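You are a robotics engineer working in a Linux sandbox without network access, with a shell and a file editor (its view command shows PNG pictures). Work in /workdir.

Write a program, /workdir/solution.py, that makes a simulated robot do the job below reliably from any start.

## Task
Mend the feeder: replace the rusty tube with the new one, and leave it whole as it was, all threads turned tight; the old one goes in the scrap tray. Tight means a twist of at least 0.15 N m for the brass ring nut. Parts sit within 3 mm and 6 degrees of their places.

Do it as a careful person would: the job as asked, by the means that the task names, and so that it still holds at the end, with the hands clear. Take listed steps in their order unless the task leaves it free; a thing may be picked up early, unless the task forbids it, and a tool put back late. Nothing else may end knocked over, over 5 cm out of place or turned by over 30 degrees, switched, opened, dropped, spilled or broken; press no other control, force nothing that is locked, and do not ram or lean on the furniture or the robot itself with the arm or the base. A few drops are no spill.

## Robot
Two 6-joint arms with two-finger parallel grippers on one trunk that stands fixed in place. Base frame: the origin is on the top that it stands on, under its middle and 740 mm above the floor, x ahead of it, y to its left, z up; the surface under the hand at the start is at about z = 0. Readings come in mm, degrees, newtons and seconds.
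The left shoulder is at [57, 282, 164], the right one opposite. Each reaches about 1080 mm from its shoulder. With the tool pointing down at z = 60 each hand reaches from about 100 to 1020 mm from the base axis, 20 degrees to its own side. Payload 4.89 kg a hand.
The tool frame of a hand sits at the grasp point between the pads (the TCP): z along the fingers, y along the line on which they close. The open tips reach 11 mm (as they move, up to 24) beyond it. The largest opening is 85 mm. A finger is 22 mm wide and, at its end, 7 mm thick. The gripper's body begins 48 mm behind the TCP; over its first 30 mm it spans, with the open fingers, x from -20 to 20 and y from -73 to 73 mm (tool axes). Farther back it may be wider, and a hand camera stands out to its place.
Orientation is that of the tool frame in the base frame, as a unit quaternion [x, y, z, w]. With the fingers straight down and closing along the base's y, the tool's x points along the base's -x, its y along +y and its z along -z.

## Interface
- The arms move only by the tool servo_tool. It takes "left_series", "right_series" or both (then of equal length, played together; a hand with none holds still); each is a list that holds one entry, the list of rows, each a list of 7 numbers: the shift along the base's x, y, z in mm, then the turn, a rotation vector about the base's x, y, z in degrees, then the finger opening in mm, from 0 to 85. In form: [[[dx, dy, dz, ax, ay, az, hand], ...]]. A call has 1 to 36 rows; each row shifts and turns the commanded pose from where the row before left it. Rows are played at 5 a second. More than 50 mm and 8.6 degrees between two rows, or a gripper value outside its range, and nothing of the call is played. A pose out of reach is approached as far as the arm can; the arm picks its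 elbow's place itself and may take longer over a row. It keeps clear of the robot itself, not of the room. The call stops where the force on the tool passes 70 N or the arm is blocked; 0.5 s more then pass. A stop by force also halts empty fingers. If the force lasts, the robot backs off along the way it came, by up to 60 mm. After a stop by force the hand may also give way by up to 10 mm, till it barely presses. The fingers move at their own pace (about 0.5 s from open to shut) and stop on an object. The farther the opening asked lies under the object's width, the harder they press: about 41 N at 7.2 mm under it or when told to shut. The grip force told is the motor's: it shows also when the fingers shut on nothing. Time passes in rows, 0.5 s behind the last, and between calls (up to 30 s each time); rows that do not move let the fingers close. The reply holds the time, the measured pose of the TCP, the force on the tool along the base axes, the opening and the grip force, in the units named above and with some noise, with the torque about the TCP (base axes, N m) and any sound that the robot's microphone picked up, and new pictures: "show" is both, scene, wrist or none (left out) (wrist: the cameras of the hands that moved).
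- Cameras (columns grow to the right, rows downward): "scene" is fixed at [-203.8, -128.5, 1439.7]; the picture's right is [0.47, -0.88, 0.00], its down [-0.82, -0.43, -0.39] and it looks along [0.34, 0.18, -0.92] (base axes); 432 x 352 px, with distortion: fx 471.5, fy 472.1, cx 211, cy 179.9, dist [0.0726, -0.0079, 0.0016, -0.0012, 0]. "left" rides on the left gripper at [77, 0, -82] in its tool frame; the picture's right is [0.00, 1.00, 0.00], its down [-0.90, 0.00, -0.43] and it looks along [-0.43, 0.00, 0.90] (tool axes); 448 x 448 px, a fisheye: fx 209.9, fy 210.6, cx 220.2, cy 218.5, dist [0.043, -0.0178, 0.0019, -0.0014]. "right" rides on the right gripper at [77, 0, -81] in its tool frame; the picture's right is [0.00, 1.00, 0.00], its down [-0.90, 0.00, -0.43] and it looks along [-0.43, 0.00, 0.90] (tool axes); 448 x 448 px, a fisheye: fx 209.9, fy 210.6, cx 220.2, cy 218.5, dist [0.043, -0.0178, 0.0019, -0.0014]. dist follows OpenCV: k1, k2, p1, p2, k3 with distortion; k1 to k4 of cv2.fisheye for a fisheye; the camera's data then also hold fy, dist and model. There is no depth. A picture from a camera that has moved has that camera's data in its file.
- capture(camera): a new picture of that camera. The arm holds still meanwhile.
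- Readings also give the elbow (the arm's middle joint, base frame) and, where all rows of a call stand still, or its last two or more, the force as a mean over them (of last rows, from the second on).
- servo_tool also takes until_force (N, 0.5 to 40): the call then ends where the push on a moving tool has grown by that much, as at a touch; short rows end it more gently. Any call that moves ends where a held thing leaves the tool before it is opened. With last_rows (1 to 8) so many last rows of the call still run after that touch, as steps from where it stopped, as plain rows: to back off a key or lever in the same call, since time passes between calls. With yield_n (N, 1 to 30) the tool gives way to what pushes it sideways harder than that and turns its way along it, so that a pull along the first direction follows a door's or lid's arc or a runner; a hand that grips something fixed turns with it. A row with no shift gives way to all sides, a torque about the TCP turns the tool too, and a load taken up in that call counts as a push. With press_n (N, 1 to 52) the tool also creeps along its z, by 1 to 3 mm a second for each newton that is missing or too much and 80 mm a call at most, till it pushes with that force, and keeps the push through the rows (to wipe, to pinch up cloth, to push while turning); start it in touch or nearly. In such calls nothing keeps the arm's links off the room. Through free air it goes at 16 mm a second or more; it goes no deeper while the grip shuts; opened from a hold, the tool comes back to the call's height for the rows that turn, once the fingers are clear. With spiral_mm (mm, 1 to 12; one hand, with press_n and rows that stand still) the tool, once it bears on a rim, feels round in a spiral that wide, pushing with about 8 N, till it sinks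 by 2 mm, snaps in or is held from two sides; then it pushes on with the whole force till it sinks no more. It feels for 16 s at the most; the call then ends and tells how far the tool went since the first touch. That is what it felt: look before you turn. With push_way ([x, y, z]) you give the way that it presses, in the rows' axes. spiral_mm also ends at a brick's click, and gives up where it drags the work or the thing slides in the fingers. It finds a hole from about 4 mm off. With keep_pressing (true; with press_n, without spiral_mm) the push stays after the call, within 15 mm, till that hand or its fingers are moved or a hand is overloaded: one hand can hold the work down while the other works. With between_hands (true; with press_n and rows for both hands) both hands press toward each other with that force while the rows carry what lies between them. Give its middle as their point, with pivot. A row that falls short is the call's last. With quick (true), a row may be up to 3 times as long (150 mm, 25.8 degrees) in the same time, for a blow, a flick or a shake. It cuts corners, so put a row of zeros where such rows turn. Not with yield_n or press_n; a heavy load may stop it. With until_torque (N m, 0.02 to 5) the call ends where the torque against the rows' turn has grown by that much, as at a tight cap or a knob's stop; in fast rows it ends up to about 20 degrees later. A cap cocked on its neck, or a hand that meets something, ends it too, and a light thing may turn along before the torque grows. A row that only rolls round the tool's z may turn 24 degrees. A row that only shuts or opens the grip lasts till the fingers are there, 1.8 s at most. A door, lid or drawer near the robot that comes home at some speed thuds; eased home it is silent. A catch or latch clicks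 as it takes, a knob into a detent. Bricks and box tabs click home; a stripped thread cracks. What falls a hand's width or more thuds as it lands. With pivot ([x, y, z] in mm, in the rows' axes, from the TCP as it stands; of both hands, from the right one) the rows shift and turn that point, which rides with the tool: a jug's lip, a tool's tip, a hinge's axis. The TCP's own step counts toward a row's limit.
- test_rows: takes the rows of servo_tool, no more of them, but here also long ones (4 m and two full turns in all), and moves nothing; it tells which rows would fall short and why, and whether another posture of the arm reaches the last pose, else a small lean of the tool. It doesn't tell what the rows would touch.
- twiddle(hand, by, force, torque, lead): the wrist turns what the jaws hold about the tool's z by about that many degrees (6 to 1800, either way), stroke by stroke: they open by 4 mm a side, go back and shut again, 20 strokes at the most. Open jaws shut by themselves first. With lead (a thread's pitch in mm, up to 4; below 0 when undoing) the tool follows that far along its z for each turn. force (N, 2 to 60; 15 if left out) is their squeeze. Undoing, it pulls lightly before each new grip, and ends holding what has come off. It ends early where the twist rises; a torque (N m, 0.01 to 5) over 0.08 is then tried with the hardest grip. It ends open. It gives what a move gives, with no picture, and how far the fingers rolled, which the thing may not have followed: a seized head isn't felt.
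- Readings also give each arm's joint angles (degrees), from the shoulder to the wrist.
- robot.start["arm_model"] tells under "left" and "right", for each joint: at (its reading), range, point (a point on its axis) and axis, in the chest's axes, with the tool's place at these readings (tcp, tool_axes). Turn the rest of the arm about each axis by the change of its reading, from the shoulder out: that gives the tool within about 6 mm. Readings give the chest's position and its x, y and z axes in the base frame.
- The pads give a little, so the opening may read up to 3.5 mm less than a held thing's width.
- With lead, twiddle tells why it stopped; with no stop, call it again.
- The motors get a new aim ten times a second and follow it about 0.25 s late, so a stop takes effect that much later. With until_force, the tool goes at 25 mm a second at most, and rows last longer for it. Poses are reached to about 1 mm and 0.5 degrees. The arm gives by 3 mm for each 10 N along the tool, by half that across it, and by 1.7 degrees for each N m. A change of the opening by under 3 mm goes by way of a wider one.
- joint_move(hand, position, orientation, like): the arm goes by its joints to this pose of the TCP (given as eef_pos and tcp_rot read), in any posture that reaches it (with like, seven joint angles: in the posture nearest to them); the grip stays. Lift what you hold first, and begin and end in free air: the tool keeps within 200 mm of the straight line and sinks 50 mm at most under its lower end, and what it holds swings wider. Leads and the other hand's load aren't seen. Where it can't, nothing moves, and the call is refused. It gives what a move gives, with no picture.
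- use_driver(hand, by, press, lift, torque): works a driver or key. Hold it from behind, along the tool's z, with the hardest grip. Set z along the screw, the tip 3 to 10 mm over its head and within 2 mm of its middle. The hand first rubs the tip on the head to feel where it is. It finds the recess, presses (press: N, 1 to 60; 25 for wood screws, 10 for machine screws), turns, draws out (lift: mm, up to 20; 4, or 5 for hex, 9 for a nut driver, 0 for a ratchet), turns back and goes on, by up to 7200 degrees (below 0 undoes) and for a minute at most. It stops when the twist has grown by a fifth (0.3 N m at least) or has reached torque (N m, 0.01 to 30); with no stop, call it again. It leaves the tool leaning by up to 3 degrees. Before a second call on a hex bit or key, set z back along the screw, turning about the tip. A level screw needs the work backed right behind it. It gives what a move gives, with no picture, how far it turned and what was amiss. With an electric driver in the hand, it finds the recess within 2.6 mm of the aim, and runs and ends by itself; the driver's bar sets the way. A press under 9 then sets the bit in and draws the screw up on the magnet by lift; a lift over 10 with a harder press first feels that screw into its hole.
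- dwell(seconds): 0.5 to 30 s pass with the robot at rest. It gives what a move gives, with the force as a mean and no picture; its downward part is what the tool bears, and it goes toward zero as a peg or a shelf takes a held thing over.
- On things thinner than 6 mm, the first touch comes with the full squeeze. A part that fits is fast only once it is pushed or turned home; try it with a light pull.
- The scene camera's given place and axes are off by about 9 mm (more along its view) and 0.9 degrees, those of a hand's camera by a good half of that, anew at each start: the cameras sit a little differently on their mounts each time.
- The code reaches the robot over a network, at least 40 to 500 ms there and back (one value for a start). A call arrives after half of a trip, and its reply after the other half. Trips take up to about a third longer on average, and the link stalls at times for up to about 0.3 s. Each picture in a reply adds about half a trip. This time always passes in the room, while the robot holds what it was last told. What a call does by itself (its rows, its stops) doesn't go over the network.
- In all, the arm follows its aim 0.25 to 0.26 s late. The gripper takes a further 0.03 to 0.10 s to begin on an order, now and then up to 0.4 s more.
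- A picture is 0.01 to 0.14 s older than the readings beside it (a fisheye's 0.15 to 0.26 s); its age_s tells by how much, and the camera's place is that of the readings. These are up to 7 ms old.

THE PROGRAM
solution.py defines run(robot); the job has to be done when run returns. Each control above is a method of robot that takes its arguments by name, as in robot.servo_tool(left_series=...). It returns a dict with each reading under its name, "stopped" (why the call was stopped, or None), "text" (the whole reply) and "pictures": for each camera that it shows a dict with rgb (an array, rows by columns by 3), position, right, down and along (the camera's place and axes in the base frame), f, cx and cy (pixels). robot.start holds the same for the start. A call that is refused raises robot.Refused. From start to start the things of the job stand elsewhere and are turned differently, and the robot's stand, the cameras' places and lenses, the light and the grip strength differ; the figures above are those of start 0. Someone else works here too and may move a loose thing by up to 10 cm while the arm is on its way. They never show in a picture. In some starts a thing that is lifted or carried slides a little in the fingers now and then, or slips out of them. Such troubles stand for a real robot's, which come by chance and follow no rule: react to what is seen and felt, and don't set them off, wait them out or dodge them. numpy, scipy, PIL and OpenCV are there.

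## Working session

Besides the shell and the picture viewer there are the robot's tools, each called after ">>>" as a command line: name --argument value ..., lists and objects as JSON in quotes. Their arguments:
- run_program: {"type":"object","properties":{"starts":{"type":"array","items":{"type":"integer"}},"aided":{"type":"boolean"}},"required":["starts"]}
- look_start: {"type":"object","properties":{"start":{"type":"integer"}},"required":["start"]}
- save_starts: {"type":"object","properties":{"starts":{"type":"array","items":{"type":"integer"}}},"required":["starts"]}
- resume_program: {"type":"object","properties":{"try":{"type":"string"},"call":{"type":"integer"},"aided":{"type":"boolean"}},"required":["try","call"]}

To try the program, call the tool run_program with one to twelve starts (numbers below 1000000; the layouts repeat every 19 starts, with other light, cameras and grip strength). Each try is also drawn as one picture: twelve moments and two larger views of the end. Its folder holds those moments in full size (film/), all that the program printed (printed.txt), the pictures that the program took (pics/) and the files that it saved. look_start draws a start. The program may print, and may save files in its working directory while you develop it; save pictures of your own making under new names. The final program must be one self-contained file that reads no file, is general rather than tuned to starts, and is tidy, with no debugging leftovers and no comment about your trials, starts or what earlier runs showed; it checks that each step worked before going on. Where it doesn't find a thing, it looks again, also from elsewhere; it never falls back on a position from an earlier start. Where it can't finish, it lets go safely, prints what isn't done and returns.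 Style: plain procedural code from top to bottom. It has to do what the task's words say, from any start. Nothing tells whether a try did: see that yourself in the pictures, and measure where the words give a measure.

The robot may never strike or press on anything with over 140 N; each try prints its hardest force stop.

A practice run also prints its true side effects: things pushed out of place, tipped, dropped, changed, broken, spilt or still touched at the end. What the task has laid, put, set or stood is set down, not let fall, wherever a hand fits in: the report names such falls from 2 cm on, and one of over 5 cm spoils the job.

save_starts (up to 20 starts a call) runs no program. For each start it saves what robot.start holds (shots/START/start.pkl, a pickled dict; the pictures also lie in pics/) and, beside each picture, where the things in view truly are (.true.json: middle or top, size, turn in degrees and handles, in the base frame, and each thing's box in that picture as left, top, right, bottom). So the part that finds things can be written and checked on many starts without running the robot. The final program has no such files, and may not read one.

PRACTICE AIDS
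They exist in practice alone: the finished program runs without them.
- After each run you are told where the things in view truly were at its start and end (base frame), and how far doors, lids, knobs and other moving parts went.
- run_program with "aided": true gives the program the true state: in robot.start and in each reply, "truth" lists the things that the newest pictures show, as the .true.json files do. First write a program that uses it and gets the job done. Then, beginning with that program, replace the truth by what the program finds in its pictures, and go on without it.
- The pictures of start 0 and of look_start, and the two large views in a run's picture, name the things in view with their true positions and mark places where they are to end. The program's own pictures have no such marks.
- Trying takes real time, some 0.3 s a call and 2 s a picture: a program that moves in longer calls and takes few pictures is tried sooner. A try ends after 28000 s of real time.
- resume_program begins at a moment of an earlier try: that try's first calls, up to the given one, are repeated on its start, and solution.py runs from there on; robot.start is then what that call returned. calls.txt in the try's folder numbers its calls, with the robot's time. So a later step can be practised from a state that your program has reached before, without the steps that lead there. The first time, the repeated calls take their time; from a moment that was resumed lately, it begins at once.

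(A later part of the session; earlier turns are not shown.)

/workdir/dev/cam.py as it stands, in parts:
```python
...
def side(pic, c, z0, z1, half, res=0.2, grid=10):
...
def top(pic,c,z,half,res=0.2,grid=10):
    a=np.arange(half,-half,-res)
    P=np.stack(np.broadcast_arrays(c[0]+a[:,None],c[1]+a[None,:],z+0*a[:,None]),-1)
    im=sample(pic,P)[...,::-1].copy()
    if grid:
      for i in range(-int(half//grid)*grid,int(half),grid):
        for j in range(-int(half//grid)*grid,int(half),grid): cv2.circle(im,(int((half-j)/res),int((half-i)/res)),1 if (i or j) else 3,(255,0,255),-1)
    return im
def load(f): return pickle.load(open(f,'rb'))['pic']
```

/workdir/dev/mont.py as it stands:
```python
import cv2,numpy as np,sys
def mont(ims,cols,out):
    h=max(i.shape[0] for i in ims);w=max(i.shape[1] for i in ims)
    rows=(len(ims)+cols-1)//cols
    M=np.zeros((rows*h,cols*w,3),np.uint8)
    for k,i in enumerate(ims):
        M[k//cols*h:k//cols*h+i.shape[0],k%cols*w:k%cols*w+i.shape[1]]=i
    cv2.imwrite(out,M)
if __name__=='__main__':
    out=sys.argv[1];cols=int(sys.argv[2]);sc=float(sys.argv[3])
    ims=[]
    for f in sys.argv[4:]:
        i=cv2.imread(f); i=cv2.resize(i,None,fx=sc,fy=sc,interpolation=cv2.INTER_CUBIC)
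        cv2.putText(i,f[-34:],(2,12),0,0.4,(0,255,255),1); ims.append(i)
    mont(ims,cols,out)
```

View /workdir/dev/m.png

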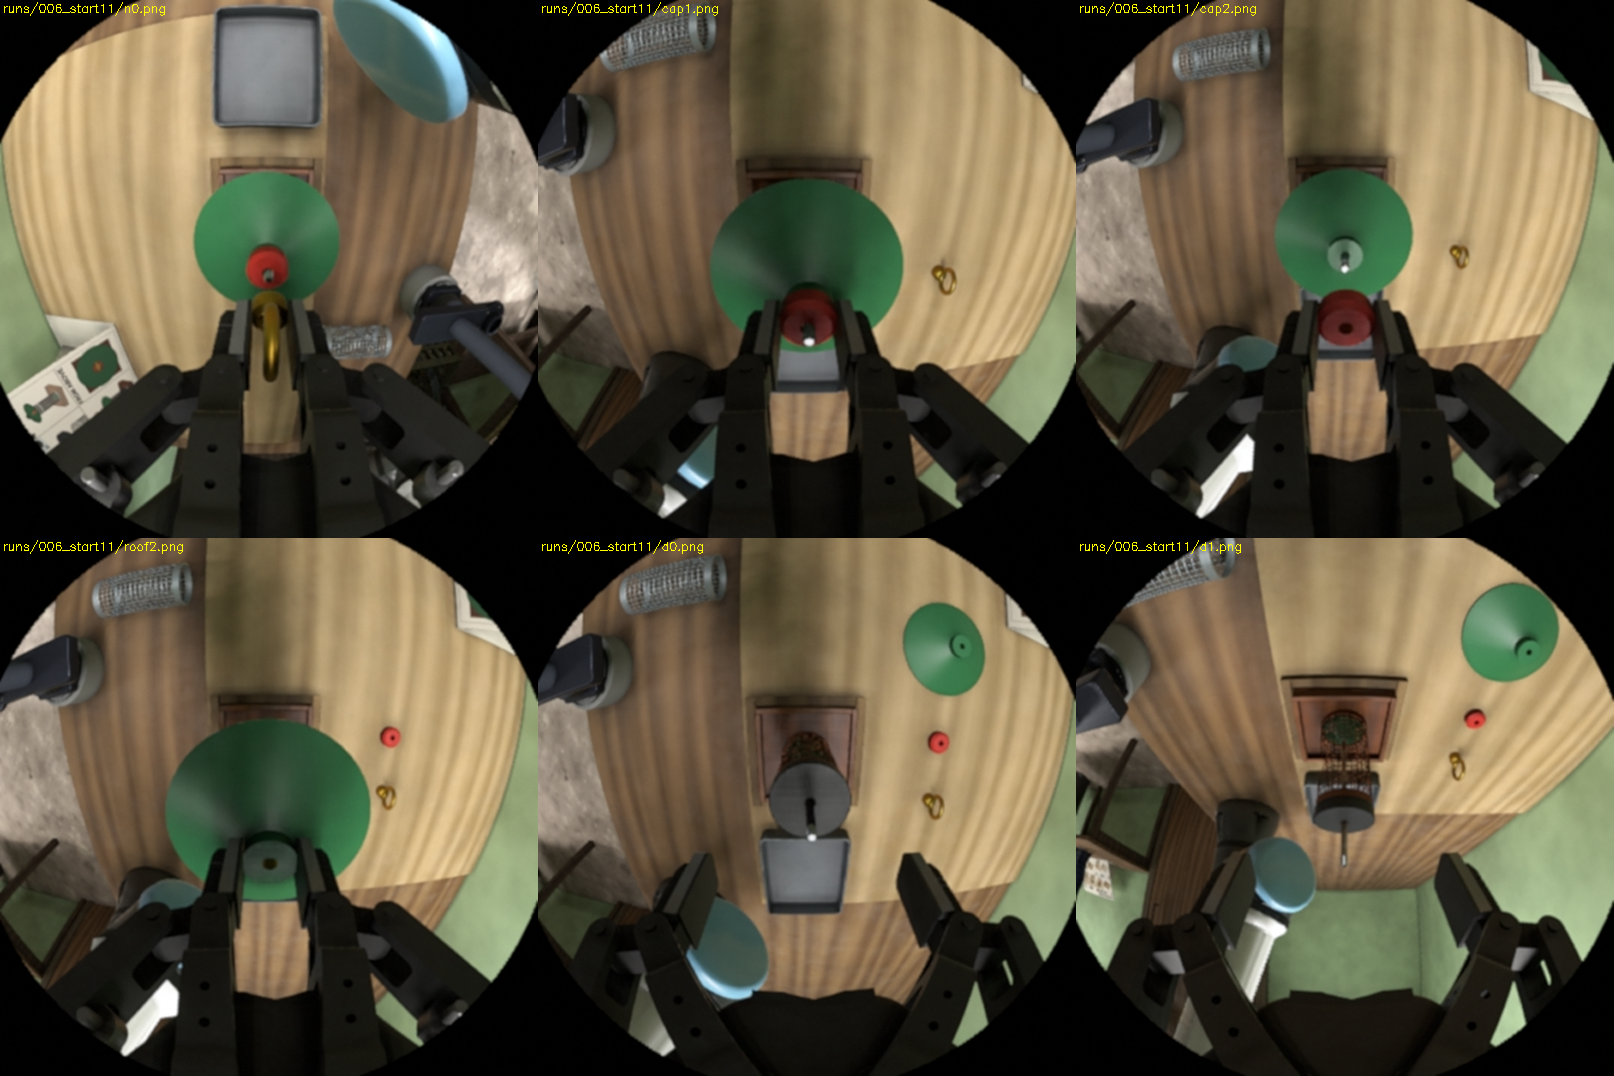

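```bash
cd /workdir/dev; python3 - <<'E'
from cam import *
from mont import mont
D='../runs/006_start11/'
L=lambda n:load(D+n+'.pkl')
ims=[top(L('cap2'),[274.5,-129],254,22,0.11,5), top(L('roof2'),[275,-129.4],242.5,22,0.11,5), top(L('d0'),[276,-130],193,22,0.11,5),top(L('n0'),[276,-130],193,22,0.11,5),
 side(L('d1'),[276,-130],120,200,40,0.2), side(L('cap2'),[276,-130],160,204,22,0.11,5), side(L('n1'),[446,-190],0,66,33,0.165), top(L('cap2'),[124,84],27,80,0.4,0)]
mont(ims,4,'m.png')
E
```

```text
(no output)
```

View /workdir/dev/m.png

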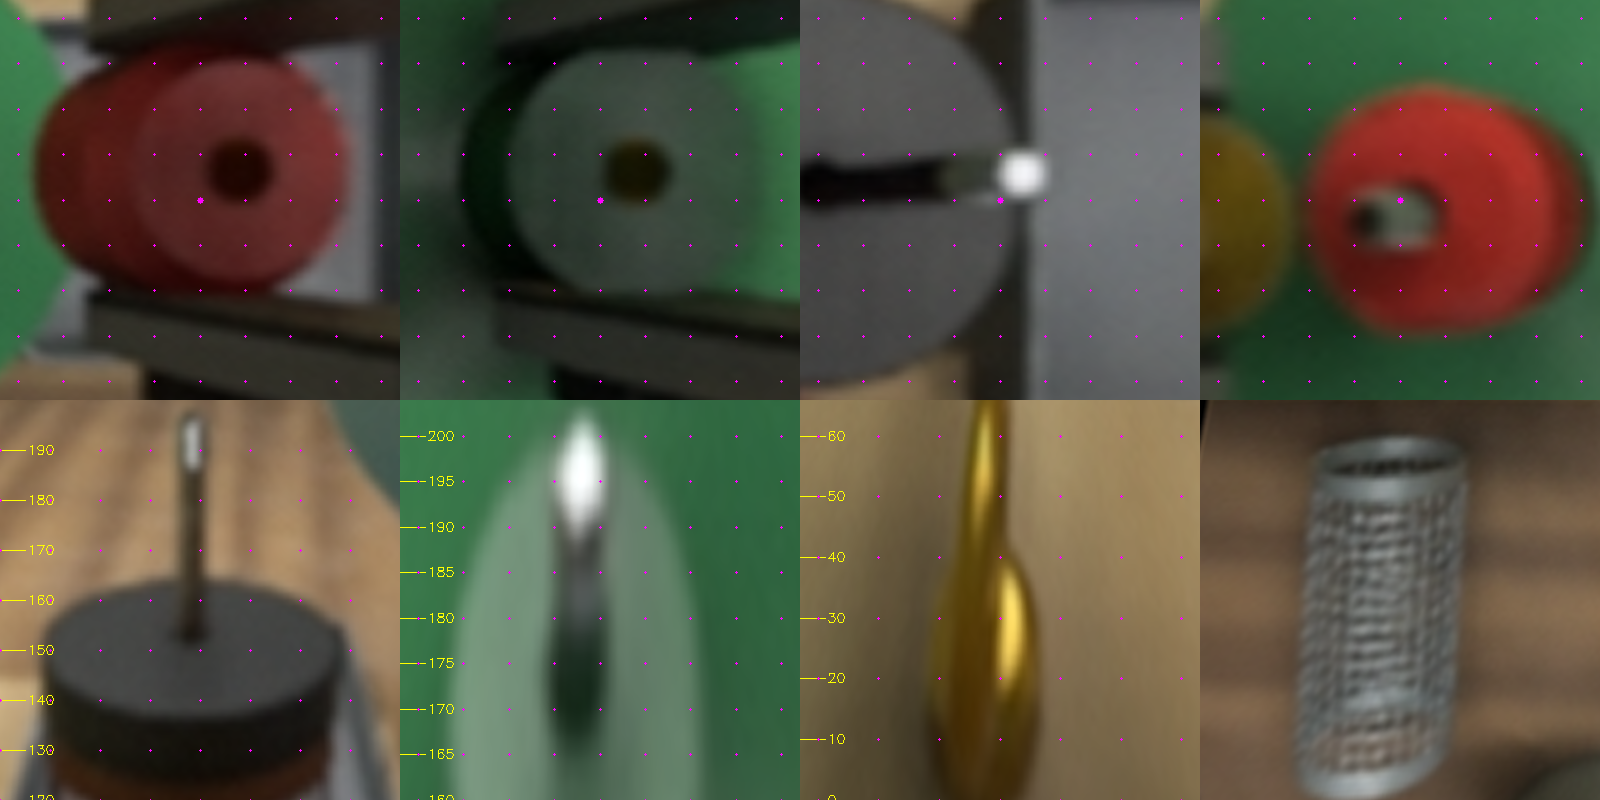

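```bash
cd /workdir; cat > dev/base.py <<'E'
import numpy as np, cv2, pickle
from scipy.spatial.transform import Rotation as Rot

S = {}
def pos(h): return np.array(S['r'][h + '_eef_pos'], float)
def rot(h): return Rot.from_quat(S['r'][h + '_tcp_rot'])
def F(h): return np.array(S['r'][h + '_contact_force'], float)
def down(yaw, pitch=0.0):
    return Rot.from_euler('z', yaw - 180, degrees=True) * Rot.from_quat([0, 1, 0, 0]) * Rot.from_euler('y', -pitch, degrees=True)
def sync(h):
    S['p'][h] = pos(h); S['R'][h] = rot(h)
def rows_to(h, p, R=None, gap=None, step=40., turn=8.):
    d = np.array(p, float) - S['p'][h]
    w = np.zeros(3) if R is None else (R * S['R'][h].inv()).as_rotvec(degrees=True)
    n = int(max(1, np.ceil(np.linalg.norm(d) / step), np.ceil(np.linalg.norm(w) / turn)))
    g = S['gap'][h] if gap is None else gap
    return [[*(d / n), *(w / n), g] for _ in range(n)]
def play(h, rows, **kw):
    rows = np.array(rows, float)
    rows[:, :6] = np.diff(np.round(np.cumsum(rows[:, :6], 0), 1), axis=0, prepend=0)
    rows = np.round(rows, 1).tolist()
    for i in range(0, len(rows), 36):
        part = rows[i:i + 36]
        r = S['r'] = S['robot'].servo_tool(**{h + '_series': [part]}, **kw)
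        S['gap'][h] = part[-1][6]
        for w in part:
            S['p'][h] = S['p'][h] + w[:3]
            S['R'][h] = Rot.from_rotvec(w[3:6], degrees=True) * S['R'][h]
        if r['stopped'] or 'press_n' in kw:
            if 'until_force' in kw or 'press_n' in kw: S['p'][h][2] = pos(h)[2]
            else: sync(h)
            break
    return r
def still(h, n=2): return [[0, 0, 0, 0, 0, 0, S['gap'][h]]] * n
def move(h, p, R=None, gap=None, step=40., turn=8., rest=0, **kw):
    if gap is not None: S['gap'][h] = gap
    return play(h, rows_to(h, p, R, gap, step, turn) + still(h, rest), **kw)
def grip(h, gap): return play(h, [[0, 0, 0, 0, 0, 0, gap]])
def brief(h, tag=''):
    r = S['r']
    f = lambda v: ' '.join('%g' % round(float(x), 2) for x in v)
    print(tag, 't%.0f' % r['time'], 'p', f(r[h + '_eef_pos']), 'e', f(np.round(pos(h) - S['p'][h], 1)), 'F', f(r[h + '_contact_force']), 'T', f(r[h + '_wrist_torque']), 'g', r[h + '_finger_gap'], round(r[h + '_grip_force']), 'J7', r[h + '_joint angles'][6], (r['stopped'] or '')[:16])
    extra = [l for l in r['text'].split('\n') if not l.startswith(('left_', 'right_', 'time', 'chest', 'left joints', 'right joints', 'stop'))]
    if extra: print('    ', extra)
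def snap(h, name):
    r = S['robot'].capture(camera=h)
    pic = r['pictures'][h]
    pickle.dump({'pic': pic, 'truth': r.get('truth'), 'r': {k: v for k, v in S['r'].items() if k != 'pictures'}}, open(name + '.pkl', 'wb'))
    return r
def init(robot):
    S['robot'] = robot
    S['r'] = robot.start
    S['gap'] = {h: (85 if robot.start[h + '_finger_gap'] > 84 else 0) for h in ('left', 'right')}
    S['p'] = {}; S['R'] = {}
    sync('left'); sync('right')
def tr(r, *names):
    print('     ', '; '.join(f"{t['name'].split()[-1]} {t.get('centre')} {t['yaw']} {t.get('tilt')}" for t in r['truth'] if any(n in t['name'] for n in names) and 'board' not in t['name']))
def roll(h, deg, dz=0., step=22.5, **kw):
    n = int(np.ceil(abs(deg) / step))
    return play(h, [[0, 0, dz / n, 0, 0, deg / n, S['gap'][h]]] * n, **kw)
def settle(h, p, tol=0.5, tries=5, axes=(1, 1, 0)):
    log = []
    for k in range(tries + 1):
        e = (np.array(p, float) - pos(h)) * axes
        log.append(round(float(np.linalg.norm(e)), 1))
        if np.linalg.norm(e) < tol or k == tries: break
        play(h, [[*(e*0.8), 0, 0, 0, S['gap'][h]]])
    print('   settle', log)
def T(name, r=None):
    r = r or S['robot'].start
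    for t in r['truth']:
        if t['name'] == name: return np.array(t.get('centre', t.get('top')), float)
def at(h, z): return [*S['p'][h][:2], z]
E
cat > dev/e5.py <<'E'
def run(robot):
    init(robot)
    h='left'
    move('right',[400,-560,430])
    c=T('brass ring nut'); x,y=c[:2]; tray=T('scrap tray')
    move(h,[330,100,400],down(90),rest=1); snap(h,'s0')
    move(h,[x,y,330],down(90),rest=1); snap(h,'s1')
    move(h,[x,y,270]); roll(h,180); play(h,still(h,1)); snap(h,'s2')
    roll(h,-90); play(h,still(h,1)); snap(h,'s3')
    roll(h,-90); play(h,still(h,1)); snap(h,'s4')
    z=224.
    move(h,[x,y,z],gap=46); settle(h,[x,y,z])
    for k in range(18):
        play(h,[[0,0,0,0,0,0,0]]+[[0,0,0.25,0,0,22.5,0]]*8+[[0,0,2.5,0,0,0,0]]+[[0,0,0,0,0,0,0]]*4); brief(h,f'{k}')
        up=2.5
        if F(h)[2]>-1.9:
            play(h,[[0,0,4,0,0,0,0]]+[[0,0,0,0,0,0,0]]*4); up+=4; brief(h,'   again')
            if abs(F(h)[2])<1.9: break
        play(h,[[0,0,-up,0,0,0,0]]+[[0,0,0,0,0,0,46]]+[[0,0,-1.5/8,0,0,-22.5,46]]*8)
    move(h,[x,y,265]); roll(h,-180); snap(h,'n0')
    park={'nut':[x+160,y-120],'cap':[x+160,y-50],'collar':[x+160,y+40],'roof':[x+270,y-40]}
    def setdown(p,zt,gap,name):
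        move(h,[*p,S['p'][h][2]]); move(h,[*p,zt+6])
        move(h,[*p,zt-8],step=2,until_force=2.5); brief(h,name+' down'); q=pos(h); grip(h,gap)
        move(h,at(h,zt+45),rest=1); tr(snap(h,name+'3'),name.split('_')[0])
        return q
    zn=12+(z-184)
    where={'nut':setdown(park['nut'],zn,46,'nut')}
    spec={'cap':(197,172,50),'roof':(188,138,50),'collar':(159.5,131,80),'tube':(148,24,80)}
    for name in ('cap','roof','collar','tube'):
        zz,zb,g=spec[name]
        move(h,at(h,250)); move(h,[x,y,235],gap=g,rest=1); r=snap(h,name+'0')
        move(h,[x,y,zz+8]); move(h,[x,y,zz],step=2,until_force=3); settle(h,[x,y,zz]); grip(h,0); brief(h,name)
        move(h,at(h,zz+205-zb),step=15,rest=3); brief(h,name+' up'); tr(snap(h,name+'2'),name,'foot')
        if name=='tube': setdown(tray[:2],zz-zb+16,g,'tube_old')
        else: where[name]=setdown(park[name],zz-zb+12,g,name)
    move(h,at(h,250)); move(h,[x,y,235],rest=1); r=snap(h,'bare')
    move(h,[330,100,400],down(90),rest=1); r=snap(h,'survey'); tr(r,'new','foot')
    t=T('new tube',r)
    move(h,[t[0],t[1],240],rest=1); snap(h,'new0')
    move(h,[t[0],t[1],175],rest=1); r=snap(h,'new1'); t=T('new tube',r)
    move(h,[t[0],t[1],137],step=10); settle(h,t); grip(h,0); brief(h,'new')
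    move(h,at(h,335),step=20); move(h,[x,y,335],rest=1); tr(snap(h,'new2'),'new'); 
    move(h,[x,y,185],step=20); settle(h,[x,y,0]); move(h,at(h,140),step=2.5,until_force=5); brief(h,'new down'); grip(h,80)
    move(h,at(h,235),rest=1); r=snap(h,'new3'); tr(r,'new','foot')
    spec['nut']=(224,184,46)
    for name in ('collar','roof','cap','nut'):
        zz,zb,g=spec[name]; q=where[name]
        f=T('feeder foot',r) if T('feeder foot',r) is not None else np.array([x,y,0])
        move(h,at(h,250)); move(h,[q[0],q[1],250],gap=g); move(h,at(h,q[2]+40),rest=1); tr(snap(h,name+'4'),name)
        move(h,q,step=15); settle(h,q); off=pos(h)-q; grip(h,0); brief(h,name+' again')
        zhi=zz-zb+198
        move(h,at(h,zhi+30),step=20); move(h,[f[0],f[1],zhi+30],rest=1); tr(snap(h,name+'5'),name,'foot')
        for d in (4,3,2,1,0,-1,-2):
            tgt=[f[0]+d,f[1]+off[1],zhi]
            move(h,tgt); settle(h,tgt)
            goal=zz-4
            move(h,at(h,goal),step=2,until_force=3); brief(h,f'{name} poke {d}')
            if pos(h)[2]<(zz+3 if name!='nut' else zz+7.5): break
            move(h,at(h,zhi))
        if name!='nut':
            grip(h,g); move(h,at(h,235),rest=1); r=snap(h,name+'6'); tr(r,name,'foot')
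    move(h,at(h,pos(h)[2]+8)); roll(h,180); settle(h,tgt); move(h,at(h,goal),step=2,until_force=3); brief(h,'nut on')
    for k in range(18):
        z0=S['p'][h][2]
        play(h,[[0,0,-1,0,0,0,0]]+[[0,0,-0.05,0,0,-15,0]]*12,until_torque=0.1); brief(h,f'in {k}')
        if S['r']['stopped']: break
        if k==1:
            play(h,[[0,0,5,0,0,0,0]]+still(h,4)); brief(h,'  pull'); play(h,[[0,0,-5,0,0,0,0]])
        play(h,[[0,0,0.5,0,0,0,46]]+[[0,0,0.6/8,0,0,22.5,46]]*8+[[0,0,0,0,0,0,0]])
    for k in range(12):
        play(h,[[0,0,0,0,0,-1.5,0]]*2+still(h,3)); brief(h,'  tight')
        if abs(S['r'][h+'_wrist_torque'][2])>0.5: break
    grip(h,46); move(h,at(h,280),rest=1); tr(snap(h,'end'),'nut','cap','roof','collar','tube','foot')
E
cat dev/base.py dev/e5.py > solution.py; echo "    print('.'*2600)" >/dev/null
```

```text
(no output)
```

>>> run_program --starts '[0,5,9,14]' --aided true

```text
start 0: the program ran to its end; ended at 508 s after 314 calls; force stops 0; side effects: none; picture: runs/007_start0/film.png
truly, at the start (base frame, mm): new tube middle [158.0, 192.0, 69.0], turned -54.0 degrees; feeder roof middle [225.0, 20.0, 155.0], turned -90.0 degrees; red rain cap middle [225.0, 20.0, 178.0], turned -90.0 degrees; brass ring nut middle [225.0, 20.0, 206.0], turned -90.0 degrees; rusty tube middle [225.0, 20.0, 81.0], turned -90.0 degrees; scrap tray top [225.0, -158.0, 16.0], turned -90.0 degrees; leaflet middle [592.0, 426.0, 145.0], turned -90.0 degrees; nut feeder job board middle [421.0, 200.0, 11.0], turned -90.0 degrees
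truly, at the end (base frame, mm): new tube middle [225.0, 19.0, 81.0], turned -55.0 degrees; feeder roof middle [225.0, 20.0, 155.0], turned -90.0 degrees; red rain cap middle [225.0, 20.0, 178.0], turned -91.0 degrees; brass ring nut middle [225.0, 20.0, 206.0], turned -136.0 degrees; rusty tube middle [225.0, -159.0, 73.0], turned -90.0 degrees; scrap tray top [225.0, -158.0, 16.0], turned -90.0 degrees; feeder foot middle [225.0, 20.0, 103.0], turned -91.0 degrees; scrap tray middle [225.0, -158.0, 27.0], turned -90.0 degrees; nut feeder job board middle [421.0, 200.0, 11.0], turned -90.0 degrees
 J7 -40.6 
  pull t407 p 224.8 18.9 232.1 e -0.8 -0.4 -1.7 F -0.3 0.5 -4.3 T 0.03 -0.02 0.01 g 5.9 40 J7 -40.2 
in 2 t415 p 225.5 19.6 229.2 e -0.1 0.3 0.9 F -1.4 -0.3 3.2 T 0 0.03 0.04 g 5.9 40 J7 -40.7 
in 3 t422 p 225.2 19.8 228.8 e -0.4 0.5 1 F -0.8 2.3 2.3 T 0.01 0.03 0.04 g 5.9 39 J7 -40.7 
in 4 t429 p 225.6 19 228.9 e -0 -0.3 1.6 F 1.5 2.6 5.5 T 0.04 0.03 0.02 g 5.9 40 J7 -40.8 
in 5 t437 p 225.6 20.4 229.2 e -0 1.1 2.4 F -2.5 3.7 6.8 T 0.13 0.08 0.03 g 5.9 39 J7 -40.4 
in 6 t444 p 224.8 19.2 227.4 e -0.8 -0.1 1.1 F 0.3 -0.1 2.3 T 0.12 -0.03 -0.02 g 5.9 39 J7 -40.7 
in 7 t451 p 225.2 19.7 226.8 e -0.4 0.4 1 F 0.3 0.4 1 T -0.02 0.05 -0.01 g 5.9 40 J7 -40.6 
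in 8 t458 p 225.5 20.3 226 e -0.1 1 0.7 F 0.4 1.3 2.2 T -0.01 0.05 0 g 5.9 40 J7 -40.9 
in 9 t465 p 225.6 19.3 225.5 e -0 -0 0.7 F -0.3 0.3 1.1 T 0.01 0.02 0.01 g 5.9 40 J7 -40.4 
in 10 t472 p 225.5 18.8 226.5 e -0.1 -0.5 2.2 F 1 2.2 2.8 T 0.01 0.01 0.01 g 5.9 40 J7 -40.3 
in 11 t479 p 225.8 19.3 225.6 e 0.2 -0 1.8 F -0.6 2.9 2.6 T 0.04 0.02 0.06 g 5.9 40 J7 -40.6 
in 12 t485 p 225.4 20 223.9 e 0 0 0 F -0.6 1.2 1 T -0.04 0.01 0.09 g 5.9 39 J7 128.7 stopped in row 4
  tight t486 p 224.9 19.7 224.1 e -0.5 -0.3 0.2 F 2.4 1.9 0.9 T 0.06 -0.02 0.02 g 5.9 40 J7 125.9 
  tight t488 p 225.2 19.8 223.9 e -0.2 -0.2 0 F 1.9 0.9 2.2 T 0.03 0.03 0.05 g 5.9 40 J7 122.8 
  tight t490 p 225.3 20.2 223.9 e -0.1 0.2 0 F -0.9 0.9 0.5 T 0.01 -0.04 0.06 g 5.9 40 J7 119.7 
  tight t491 p 225.4 19.9 224 e 0 -0.1 0.1 F -1.8 1.6 -1.7 T 0.05 -0.01 0.11 g 5.9 40 J7 116.8 
  tight t493 p 225.5 19.5 224.1 e 0.1 -0.5 0.2 F -2.3 1.4 1.1 T 0.08 0.04 0.15 g 5.9 40 J7 114.0 
  tight t495 p 225.2 20.1 223.9 e -0.2 0.1 0 F -0.1 0.5 0 T -0.04 0.02 0.05 g 5.9 40 J7 111.0 
  tight t496 p 225.2 20.1 223.9 e -0.2 0.1 0 F -0.1 0.1 -1 T -0.01 0 0.11 g 5.9 40 J7 107.9 
  tight t498 p 225 20.2 224 e -0.4 0.2 0.1 F 0.4 0.3 -0.5 T 0.02 -0.04 0.14 g 5.9 40 J7 104.8 
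  tight t500 p 224.7 19.8 224 e -0.7 -0.2 0.1 F 2.3 1.3 1.3 T 0.02 -0.11 0.16 g 5.9 40 J7 102.3 
  tight t502 p 224.8 20 223.9 e -0.6 0 0 F 0.6 1 -0.1 T 0.01 -0.04 0.2 g 5.9 40 J7 99.3 
  tight t503 p 225.3 19.8 223.9 e -0.1 -0.2 0 F -0.2 0.2 0.4 T -0.01 0.03 0.23 g 5.9 39 J7 96.2 
  tight t505 p 225.4 20 223.8 e 0 0 -0.1 F -0.3 0.6 -0.3 T 0.01 0.01 0.27 g 5.9 39 J7 93.1 
      tube [225.0, 19.0, 81.0] -55.0 0; roof [225.0, 20.0, 155.0] -90.0 0; cap [225.0, 20.0, 178.0] -91.0 0; nut [225.0, 20.0, 206.0] -136.0 0; tube [225.0, -159.0, 73.0] -90.0 0; foot [225.0, 20.0, 103.0] -91.0 0

start 5: the program ran to its end; ended at 477 s after 298 calls; force stops 0; side effects: none; picture: runs/007_start5/film.png
truly, at the start (base frame, mm): new tube middle [242.0, 335.0, 69.0], turned -49.0 degrees; feeder roof middle [225.0, 70.0, 155.0], turned -90.0 degrees; red rain cap middle [225.0, 70.0, 178.0], turned -90.0 degrees; brass ring nut middle [225.0, 70.0, 206.0], turned -90.0 degrees; rusty tube middle [225.0, 70.0, 81.0], turned -90.0 degrees; scrap tray top [225.0, -108.0, 16.0], turned -90.0 degrees; leaflet middle [592.0, 476.0, 145.0], turned -90.0 degrees; nut feeder job board middle [421.0, 250.0, 11.0], turned -90.0 degrees
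truly, at the end (base frame, mm): new tube middle [242.0, 335.0, 69.0], turned -49.0 degrees; feeder roof middle [226.0, 70.0, 74.0], turned -90.0 degrees; red rain cap middle [226.0, 70.0, 97.0], turned -90.0 degrees; brass ring nut middle [225.0, 70.0, 206.0], turned 89.0 degrees; rusty tube middle [225.0, -108.0, 73.0], turned -90.0 degrees; scrap tray top [225.0, -108.0, 16.0], turned -90.0 degrees; feeder foot middle [225.0, 70.0, 103.0], turned -91.0 degrees; scrap tray middle [225.0, -108.0, 27.0], turned -90.0 degrees; nut feeder job board middle [421.0, 250.0, 11.0], turned -90.0 degrees
 0.8 T 0.02 0.01 -0.02 g 5.9 37 J7 -46.0 stopped in row 4
   settle [0.6, 0.6, 1.3, 0.8, 0.4]
nut poke 3 t362 p 227.9 70.5 234 e -1.4 0.1 0 F -0.1 0.8 0.4 T 0 0.02 -0.04 g 5.9 37 J7 -46.2 stopped in row 4
   settle [1.5, 0.8, 0.9, 0.6, 0.6, 0.6]
nut poke 2 t369 p 226.6 68.1 234.2 e -0.9 -1.1 0 F -0.4 -0.6 1.4 T 0.03 0.01 -0.01 g 5.9 37 J7 -45.7 stopped in row 4
   settle [0.6, 0.7, 1.0, 1.0, 0.1]
nut poke 1 t376 p 226.2 70.1 231.1 e -1.3 0 0 F -2.2 -0.2 0.1 T 0.04 0.03 -0.01 g 5.9 37 J7 -45.9 stopped in row 5
   settle [1.2, 1.4, 0.3]
nut on t383 p 224.5 70 230.8 e -1 -0.5 0 F -0.4 -0.6 0.2 T 0.06 -0.03 0.01 g 5.9 37 J7 134.3 stopped in row 6
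in 0 t386 p 224.8 69.7 230.4 e -0.7 -0.8 1.2 F -0.5 -1.3 2.6 T 0.06 -0.01 0.02 g 5.9 37 J7 -45.8 
in 1 t393 p 224.7 70 229.2 e -0.8 -0.5 0.5 F -0.5 0.7 0.1 T 0.02 0.01 -0.01 g 5.9 37 J7 -45.7 
  pull t395 p 225.3 70.9 232.8 e -0.2 0.4 -0.9 F 0.2 -1.2 -3 T -0.11 0.01 -0.02 g 5.9 36 J7 -45.9 
in 2 t402 p 225.2 70.9 228.3 e -0.3 0.4 0.1 F 0 -0.4 0 T -0.02 0.02 -0.01 g 5.9 37 J7 -45.7 
in 3 t409 p 225.2 70.8 229.7 e -0.3 0.3 2 F 2.7 2 4.6 T 0.06 0.06 0.04 g 5.9 36 J7 -45.7 
in 4 t417 p 225.5 70.2 228.2 e -0 -0.3 1 F -0.3 0.3 4.8 T 0.05 0.01 0.04 g 5.9 37 J7 -45.7 
in 5 t424 p 224.6 70.3 227.5 e -0.9 -0.2 0.8 F -0.6 -0.5 3.6 T -0.12 0.02 -0.02 g 5.9 36 J7 -45.6 
in 6 t431 p 224.9 70 227.2 e -0.6 -0.5 1 F -0.5 1.6 2.4 T -0.03 0.03 0.04 g 5.9 37 J7 -45.6 
in 7 t438 p 224.7 69.8 226.9 e -0.8 -0.7 1.2 F -1 -2.5 3.7 T -0.05 0.03 0.02 g 5.9 36 J7 -45.6 
in 8 t445 p 224.4 70.8 226.8 e -1.1 0.3 1.6 F 1 -1.8 4.1 T -0.05 0.05 0.05 g 5.9 37 J7 -45.8 
in 9 t452 p 224.2 70.1 225.7 e -1.3 -0.4 1 F 1.1 -0.1 2.9 T -0.04 0.06 -0.01 g 5.9 37 J7 -45.3 
in 10 t459 p 224.7 70 225.4 e -0.8 -0.5 1.2 F -0.9 -0.3 3.5 T 0.03 -0.02 0.04 g 5.9 36 J7 -45.8 
in 11 t466 p 224.9 70.5 225.2 e 0 0 0 F -0.7 1 0.2 T -0.03 -0.04 -0.17 g 5.9 37 J7 -36.5 stopped in row 1
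  tight t468 p 224.9 70.4 225.1 e 0 -0.1 -0.1 F -0.6 0 0.4 T -0.01 -0.01 0.18 g 5.9 36 J7 -38.9 
  tight t470 p 224.9 70.6 225.9 e 0 0.1 0.7 F -0.1 -0.5 -0.5 T -0.01 -0.03 0.17 g 5.9 37 J7 -42.1 
  tight t472 p 225 70.6 225.9 e 0.1 0.1 0.7 F -0.7 0.5 -0.4 T 0.01 0.01 0.17 g 5.9 36 J7 -44.9 
  tight t473 p 225 70.6 225.9 e 0.1 0.1 0.7 F -0.3 0.3 -0.1 T -0.01 -0.01 0.52 g 6.2 37 J7 -47.4 
      tube [242.0, 335.0, 69.0] -49.0 0; roof [226.0, 70.0, 74.0] -90.0 0; cap [226.0, 70.0, 97.0] -90.0 0; nut [225.0, 70.0, 206.0] 89.0 0; tube [225.0, -108.0, 73.0] -90.0 0; foot [225.0, 70.0, 103.0] -91.0 0

start 9: the program ran to its end; ended at 878 s after 404 calls; force stops 0; side effects: none; picture: runs/007_start9/film.png
truly, at the start (base frame, mm): new tube middle [231.0, 111.0, 69.0], turned 123.0 degrees; feeder roof middle [275.0, -130.0, 155.0], turned -90.0 degrees; red rain cap middle [275.0, -130.0, 178.0], turned -90.0 degrees; brass ring nut middle [275.0, -130.0, 206.0], turned -90.0 degrees; rusty tube middle [275.0, -130.0, 81.0], turned -90.0 degrees; scrap tray top [275.0, -308.0, 16.0], turned -90.0 degrees; nut feeder job board middle [471.0, 50.0, 11.0], turned -90.0 degrees
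truly, at the end (base frame, mm): new tube middle [231.0, 111.0, 69.0], turned 123.0 degrees; black collar middle [434.0, -91.0, 22.0], turned -90.0 degrees; feeder roof middle [546.0, -170.0, 29.0], turned -90.0 degrees; red rain cap middle [436.0, -181.0, 18.0], turned -96.0 degrees; brass ring nut middle [436.0, -249.0, 34.0], turned -90.0 degrees; rusty tube middle [275.0, -308.0, 73.0], turned -90.0 degrees; scrap tray top [275.0, -308.0, 16.0], turned -90.0 degrees; feeder foot middle [275.0, -130.0, 103.0], turned -90.0 degrees; scrap tray middle [275.0, -308.0, 27.0], turned -90.0 degrees; nut feeder job board middle [471.0, 50.0, 11.0], turned -90.0 degrees
4.4 e 0 -0.4 89.5 F 0 -0.3 0.8 T -0.01 0.01 -0.02 g 0.1 33 J7 -34.5 
in 8 t775 p 273.5 -130.7 304 e -0.2 -0.8 89.6 F 0.6 -0.3 1.1 T 0.01 -0.01 0.01 g 0.1 30 J7 -34.4 
in 9 t783 p 273.5 -129.4 303.5 e -0.2 0.5 89.6 F 0.4 0.7 -0.1 T 0.03 0.03 0.01 g 0.1 31 J7 -34.4 
in 10 t790 p 273.8 -129.9 302.5 e 0.1 0 89.1 F -0.2 0.6 0.7 T -0.01 0.01 0 g 0.1 22 J7 -34.6 
in 11 t799 p 273.8 -130.2 301.7 e 0.1 -0.3 88.8 F 0.4 -0.2 -0.6 T 0.05 -0.01 -0.01 g 0.1 33 J7 -34.7 
in 12 t806 p 273.4 -129.8 301.8 e -0.3 0.1 89.4 F -0.6 -0.5 -0.4 T 0.01 0 0.02 g 0.1 31 J7 -34.6 
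in 13 t814 p 272.8 -129.7 300.6 e -0.9 0.2 88.7 F 0 -0.5 -0.6 T -0.02 -0.01 0.01 g 0.1 33 J7 -34.5 
in 14 t822 p 272.5 -129.6 301.1 e -1.2 0.3 89.7 F 0.8 -0.2 -0.6 T 0 0.03 0.04 g 0.1 33 J7 -34.6 
in 15 t830 p 273.4 -129.6 300.2 e -0.3 0.3 89.3 F -1.2 -0.7 -0.3 T 0 0.02 -0.04 g 0.1 33 J7 -34.7 
in 16 t837 p 273.5 -130.2 300 e -0.2 -0.3 89.6 F 0.3 -0.4 0.7 T 0.04 0 -0.01 g 0.1 33 J7 -34.7 
in 17 t845 p 273.1 -130.3 299.1 e -0.6 -0.4 89.2 F -1.1 -0.5 0.1 T 0 -0.01 -0.02 g 0.1 32 J7 -34.4 
  tight t851 p 273.5 -129.6 300.1 e -0.2 0.3 89.1 F 0.4 0.1 0.1 T -0.02 -0.01 -0.03 g 0.1 32 J7 142.7 
  tight t853 p 273.6 -130.1 300.1 e -0.1 -0.2 89.1 F -0.9 -1 -0.2 T -0.02 0 0.02 g 0.1 33 J7 139.8 
  tight t855 p 273.6 -130.1 300 e -0.1 -0.2 89 F -0.2 -0.9 0.7 T -0.01 0 -0.01 g 0.1 33 J7 136.7 
  tight t857 p 273.5 -130.1 300 e -0.2 -0.2 89 F 1.1 0.6 0.2 T -0.02 0 -0.03 g 0.1 33 J7 133.9 
  tight t859 p 273.5 -130.1 299.9 e -0.2 -0.2 88.9 F -0.4 -0.1 0.1 T -0.01 -0.01 -0.01 g 0.1 33 J7 130.7 
  tight t861 p 273.5 -130.1 299.8 e -0.2 -0.2 88.8 F -0.1 -0.2 -0.1 T 0.01 0 0 g 0.1 33 J7 127.6 
  tight t863 p 273.5 -130.1 299.7 e -0.2 -0.2 88.7 F -0.3 -0.2 0 T 0.01 -0.01 -0.03 g 0.1 33 J7 124.8 
  tight t866 p 273.4 -130.1 300.7 e -0.3 -0.2 89.7 F -0.3 -0.3 -0.3 T 0.02 0 0 g 0.1 33 J7 121.9 
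  tight t868 p 274.5 -129.9 300.6 e 0.8 0 89.6 F -0.3 -0.2 0.1 T -0.02 -0.01 -0.01 g 0.1 33 J7 118.8 
  tight t870 p 274 -130.1 300.5 e 0.3 -0.2 89.5 F 0.2 -0.1 -1 T -0.02 0 -0.02 g 0.1 33 J7 115.6 
  tight t872 p 274 -130.1 300.4 e 0.3 -0.2 89.4 F 0 -0.8 0.7 T 0.02 0 0.03 g 0.1 33 J7 112.7 
  tight t874 p 273.9 -130.2 300.3 e 0.2 -0.3 89.3 F 0.2 0.4 0.3 T 0 0.01 -0.04 g 0.1 33 J7 109.7 
      tube [231.0, 111.0, 69.0] 123.0 0; collar [434.0, -91.0, 22.0] -90.0 0; roof [546.0, -170.0, 29.0] -90.0 0; cap [436.0, -181.0, 18.0] -96.0 0; nut [436.0, -249.0, 34.0] -90.0 0; tube [275.0, -308.0, 73.0] -90.0 0; foot [275.0, -130.0, 103.0] -90.0 0

start 14: the program ran to its end; ended at 585 s after 318 calls; force stops 0; side effects: none; picture: runs/007_start14/film.png
truly, at the start (base frame, mm): new tube middle [296.0, 137.0, 69.0], turned 76.0 degrees; feeder roof middle [225.0, 20.0, 155.0], turned -90.0 degrees; red rain cap middle [225.0, 20.0, 178.0], turned -90.0 degrees; brass ring nut middle [225.0, 20.0, 206.0], turned -90.0 degrees; rusty tube middle [225.0, 20.0, 81.0], turned -90.0 degrees; scrap tray top [225.0, -158.0, 16.0], turned -90.0 degrees
truly, at the end (base frame, mm): new tube middle [224.0, 21.0, 81.0], turned 75.0 degrees; feeder roof middle [224.0, 20.0, 155.0], turned -92.0 degrees; red rain cap middle [224.0, 20.0, 178.0], turned -92.0 degrees; brass ring nut middle [225.0, 20.0, 206.0], turned 40.0 degrees; rusty tube middle [225.0, -158.0, 73.0], turned -90.0 degrees; scrap tray top [225.0, -158.0, 16.0], turned -90.0 degrees; feeder foot middle [225.0, 20.0, 103.0], turned -90.0 degrees; scrap tray middle [225.0, -158.0, 27.0], turned -90.0 degrees; nut feeder job board middle [421.0, 200.0, 11.0], turned -90.0 degrees
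2 T -0.01 -0.09 0.03 g 6.0 36 J7 -40.3 
  pull t477 p 223 20.1 234.4 e 0.1 0.1 -0.8 F 1.4 -0.5 -4 T 0 -0.04 -0.06 g 6.0 36 J7 -40.1 
in 2 t485 p 223 20.5 230.9 e 0.1 0.5 1.2 F 2.5 1.4 2.9 T 0.02 -0.04 0.01 g 6.0 36 J7 -40.3 
in 3 t493 p 223.7 20.8 230.3 e 0.8 0.8 1.1 F 2.3 1.4 2.9 T 0.04 -0.12 0 g 6.0 35 J7 -40.7 
in 4 t500 p 223.9 19.6 229.4 e 1 -0.4 0.7 F 0.7 0.5 2.6 T 0.05 -0.03 0.07 g 6.0 36 J7 -40.4 
in 5 t507 p 223.9 20.5 229 e 1 0.5 0.8 F 1.6 -0.1 3 T 0.02 -0.16 0.02 g 6.0 36 J7 -40.7 
in 6 t515 p 222.6 20.1 229 e -0.3 0.1 1.3 F 2.4 2 3.6 T 0.04 -0.02 0.01 g 6.0 36 J7 -40.3 
in 7 t523 p 223.3 20.2 228.9 e 0.4 0.2 1.7 F 1.4 1.6 3.9 T 0.04 -0.04 0.02 g 6.0 36 J7 -40.5 
in 8 t531 p 223.3 19.9 227.5 e 0.4 -0.1 0.8 F 1.4 0.1 2.8 T 0.04 -0.02 0.02 g 6.0 36 J7 -40.4 
in 9 t538 p 223.8 20.1 226.8 e 0.9 0.1 0.6 F 1.8 0.8 2.9 T -0.02 -0.08 0.03 g 6.0 36 J7 -40.4 
in 10 t546 p 223.5 20 227.2 e 0.6 -0 1.5 F 2.2 1.3 5.7 T 0.06 -0.04 0.04 g 6.0 36 J7 -40.2 
in 11 t554 p 223 20.2 226.1 e 0.1 0.2 0.9 F 2.5 -0.3 4.5 T 0.08 -0.11 0.04 g 6.0 36 J7 -40.2 
in 12 t559 p 222.9 19.9 226.3 e 0 0 0 F 1.5 -0.9 -0.2 T -0.02 -0.03 -0.09 g 6.0 36 J7 125.3 stopped in row 4
  tight t561 p 222.8 19.9 226.4 e -0.1 0 0.1 F 1.1 0.2 0.2 T 0.03 -0.04 0.09 g 6.0 36 J7 122.5 
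  tight t563 p 223 19.8 226.3 e 0.1 -0.1 0 F 0.5 -1 0.4 T 0.01 0.04 0.07 g 6.0 36 J7 119.5 
  tight t565 p 223.3 20.3 226.3 e 0.4 0.4 0 F 1.8 -0.7 -0.1 T 0.02 0.01 0.08 g 6.0 35 J7 116.5 
  tight t566 p 223.2 20 226.3 e 0.3 0.1 0 F 1.2 -0.8 -0.3 T 0.05 -0.07 0.13 g 6.0 36 J7 113.7 
  tight t568 p 223.1 19.4 226.4 e 0.2 -0.5 0.1 F 1.2 0.5 0.3 T 0.05 -0.04 0.05 g 6.0 36 J7 110.8 
  tight t570 p 223 19.7 226.4 e 0.1 -0.2 0.1 F 1.8 0.6 0.3 T 0.03 -0.2 0.12 g 6.0 36 J7 107.8 
  tight t572 p 222.1 19.9 226.7 e -0.8 0 0.4 F 1.8 1 1.4 T -0.01 -0.1 0.15 g 6.0 36 J7 105.0 
  tight t574 p 222.8 19.9 226.4 e -0.1 0 0.1 F 1.1 0.5 -0.2 T 0 0.02 0.14 g 6.0 36 J7 101.8 
  tight t576 p 223 19.9 226.3 e 0.1 0 0 F 0.8 0.8 0 T 0 0.02 0.17 g 6.0 36 J7 99.0 
  tight t578 p 222.9 20.1 226.4 e 0 0.2 0.1 F 0.5 -0.3 0.4 T -0.02 -0.09 0.21 g 6.0 35 J7 95.9 
  tight t580 p 223.2 20 226.3 e 0.3 0.1 0 F 1.2 -0.5 -0.1 T 0 0.01 0.25 g 6.0 36 J7 93.0 
  tight t582 p 222.7 20 226.4 e -0.2 0.1 0.1 F 2.4 0.2 0.2 T 0 -0.08 0.28 g 6.0 36 J7 89.9 
      tube [224.0, 21.0, 81.0] 75.0 0; roof [224.0, 20.0, 155.0] -92.0 0; cap [224.0, 20.0, 178.0] -92.0 0; nut [225.0, 20.0, 206.0] 40.0 0; tube [225.0, -158.0, 73.0] -90.0 0; foot [225.0, 20.0, 103.0] -90.0 0
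```

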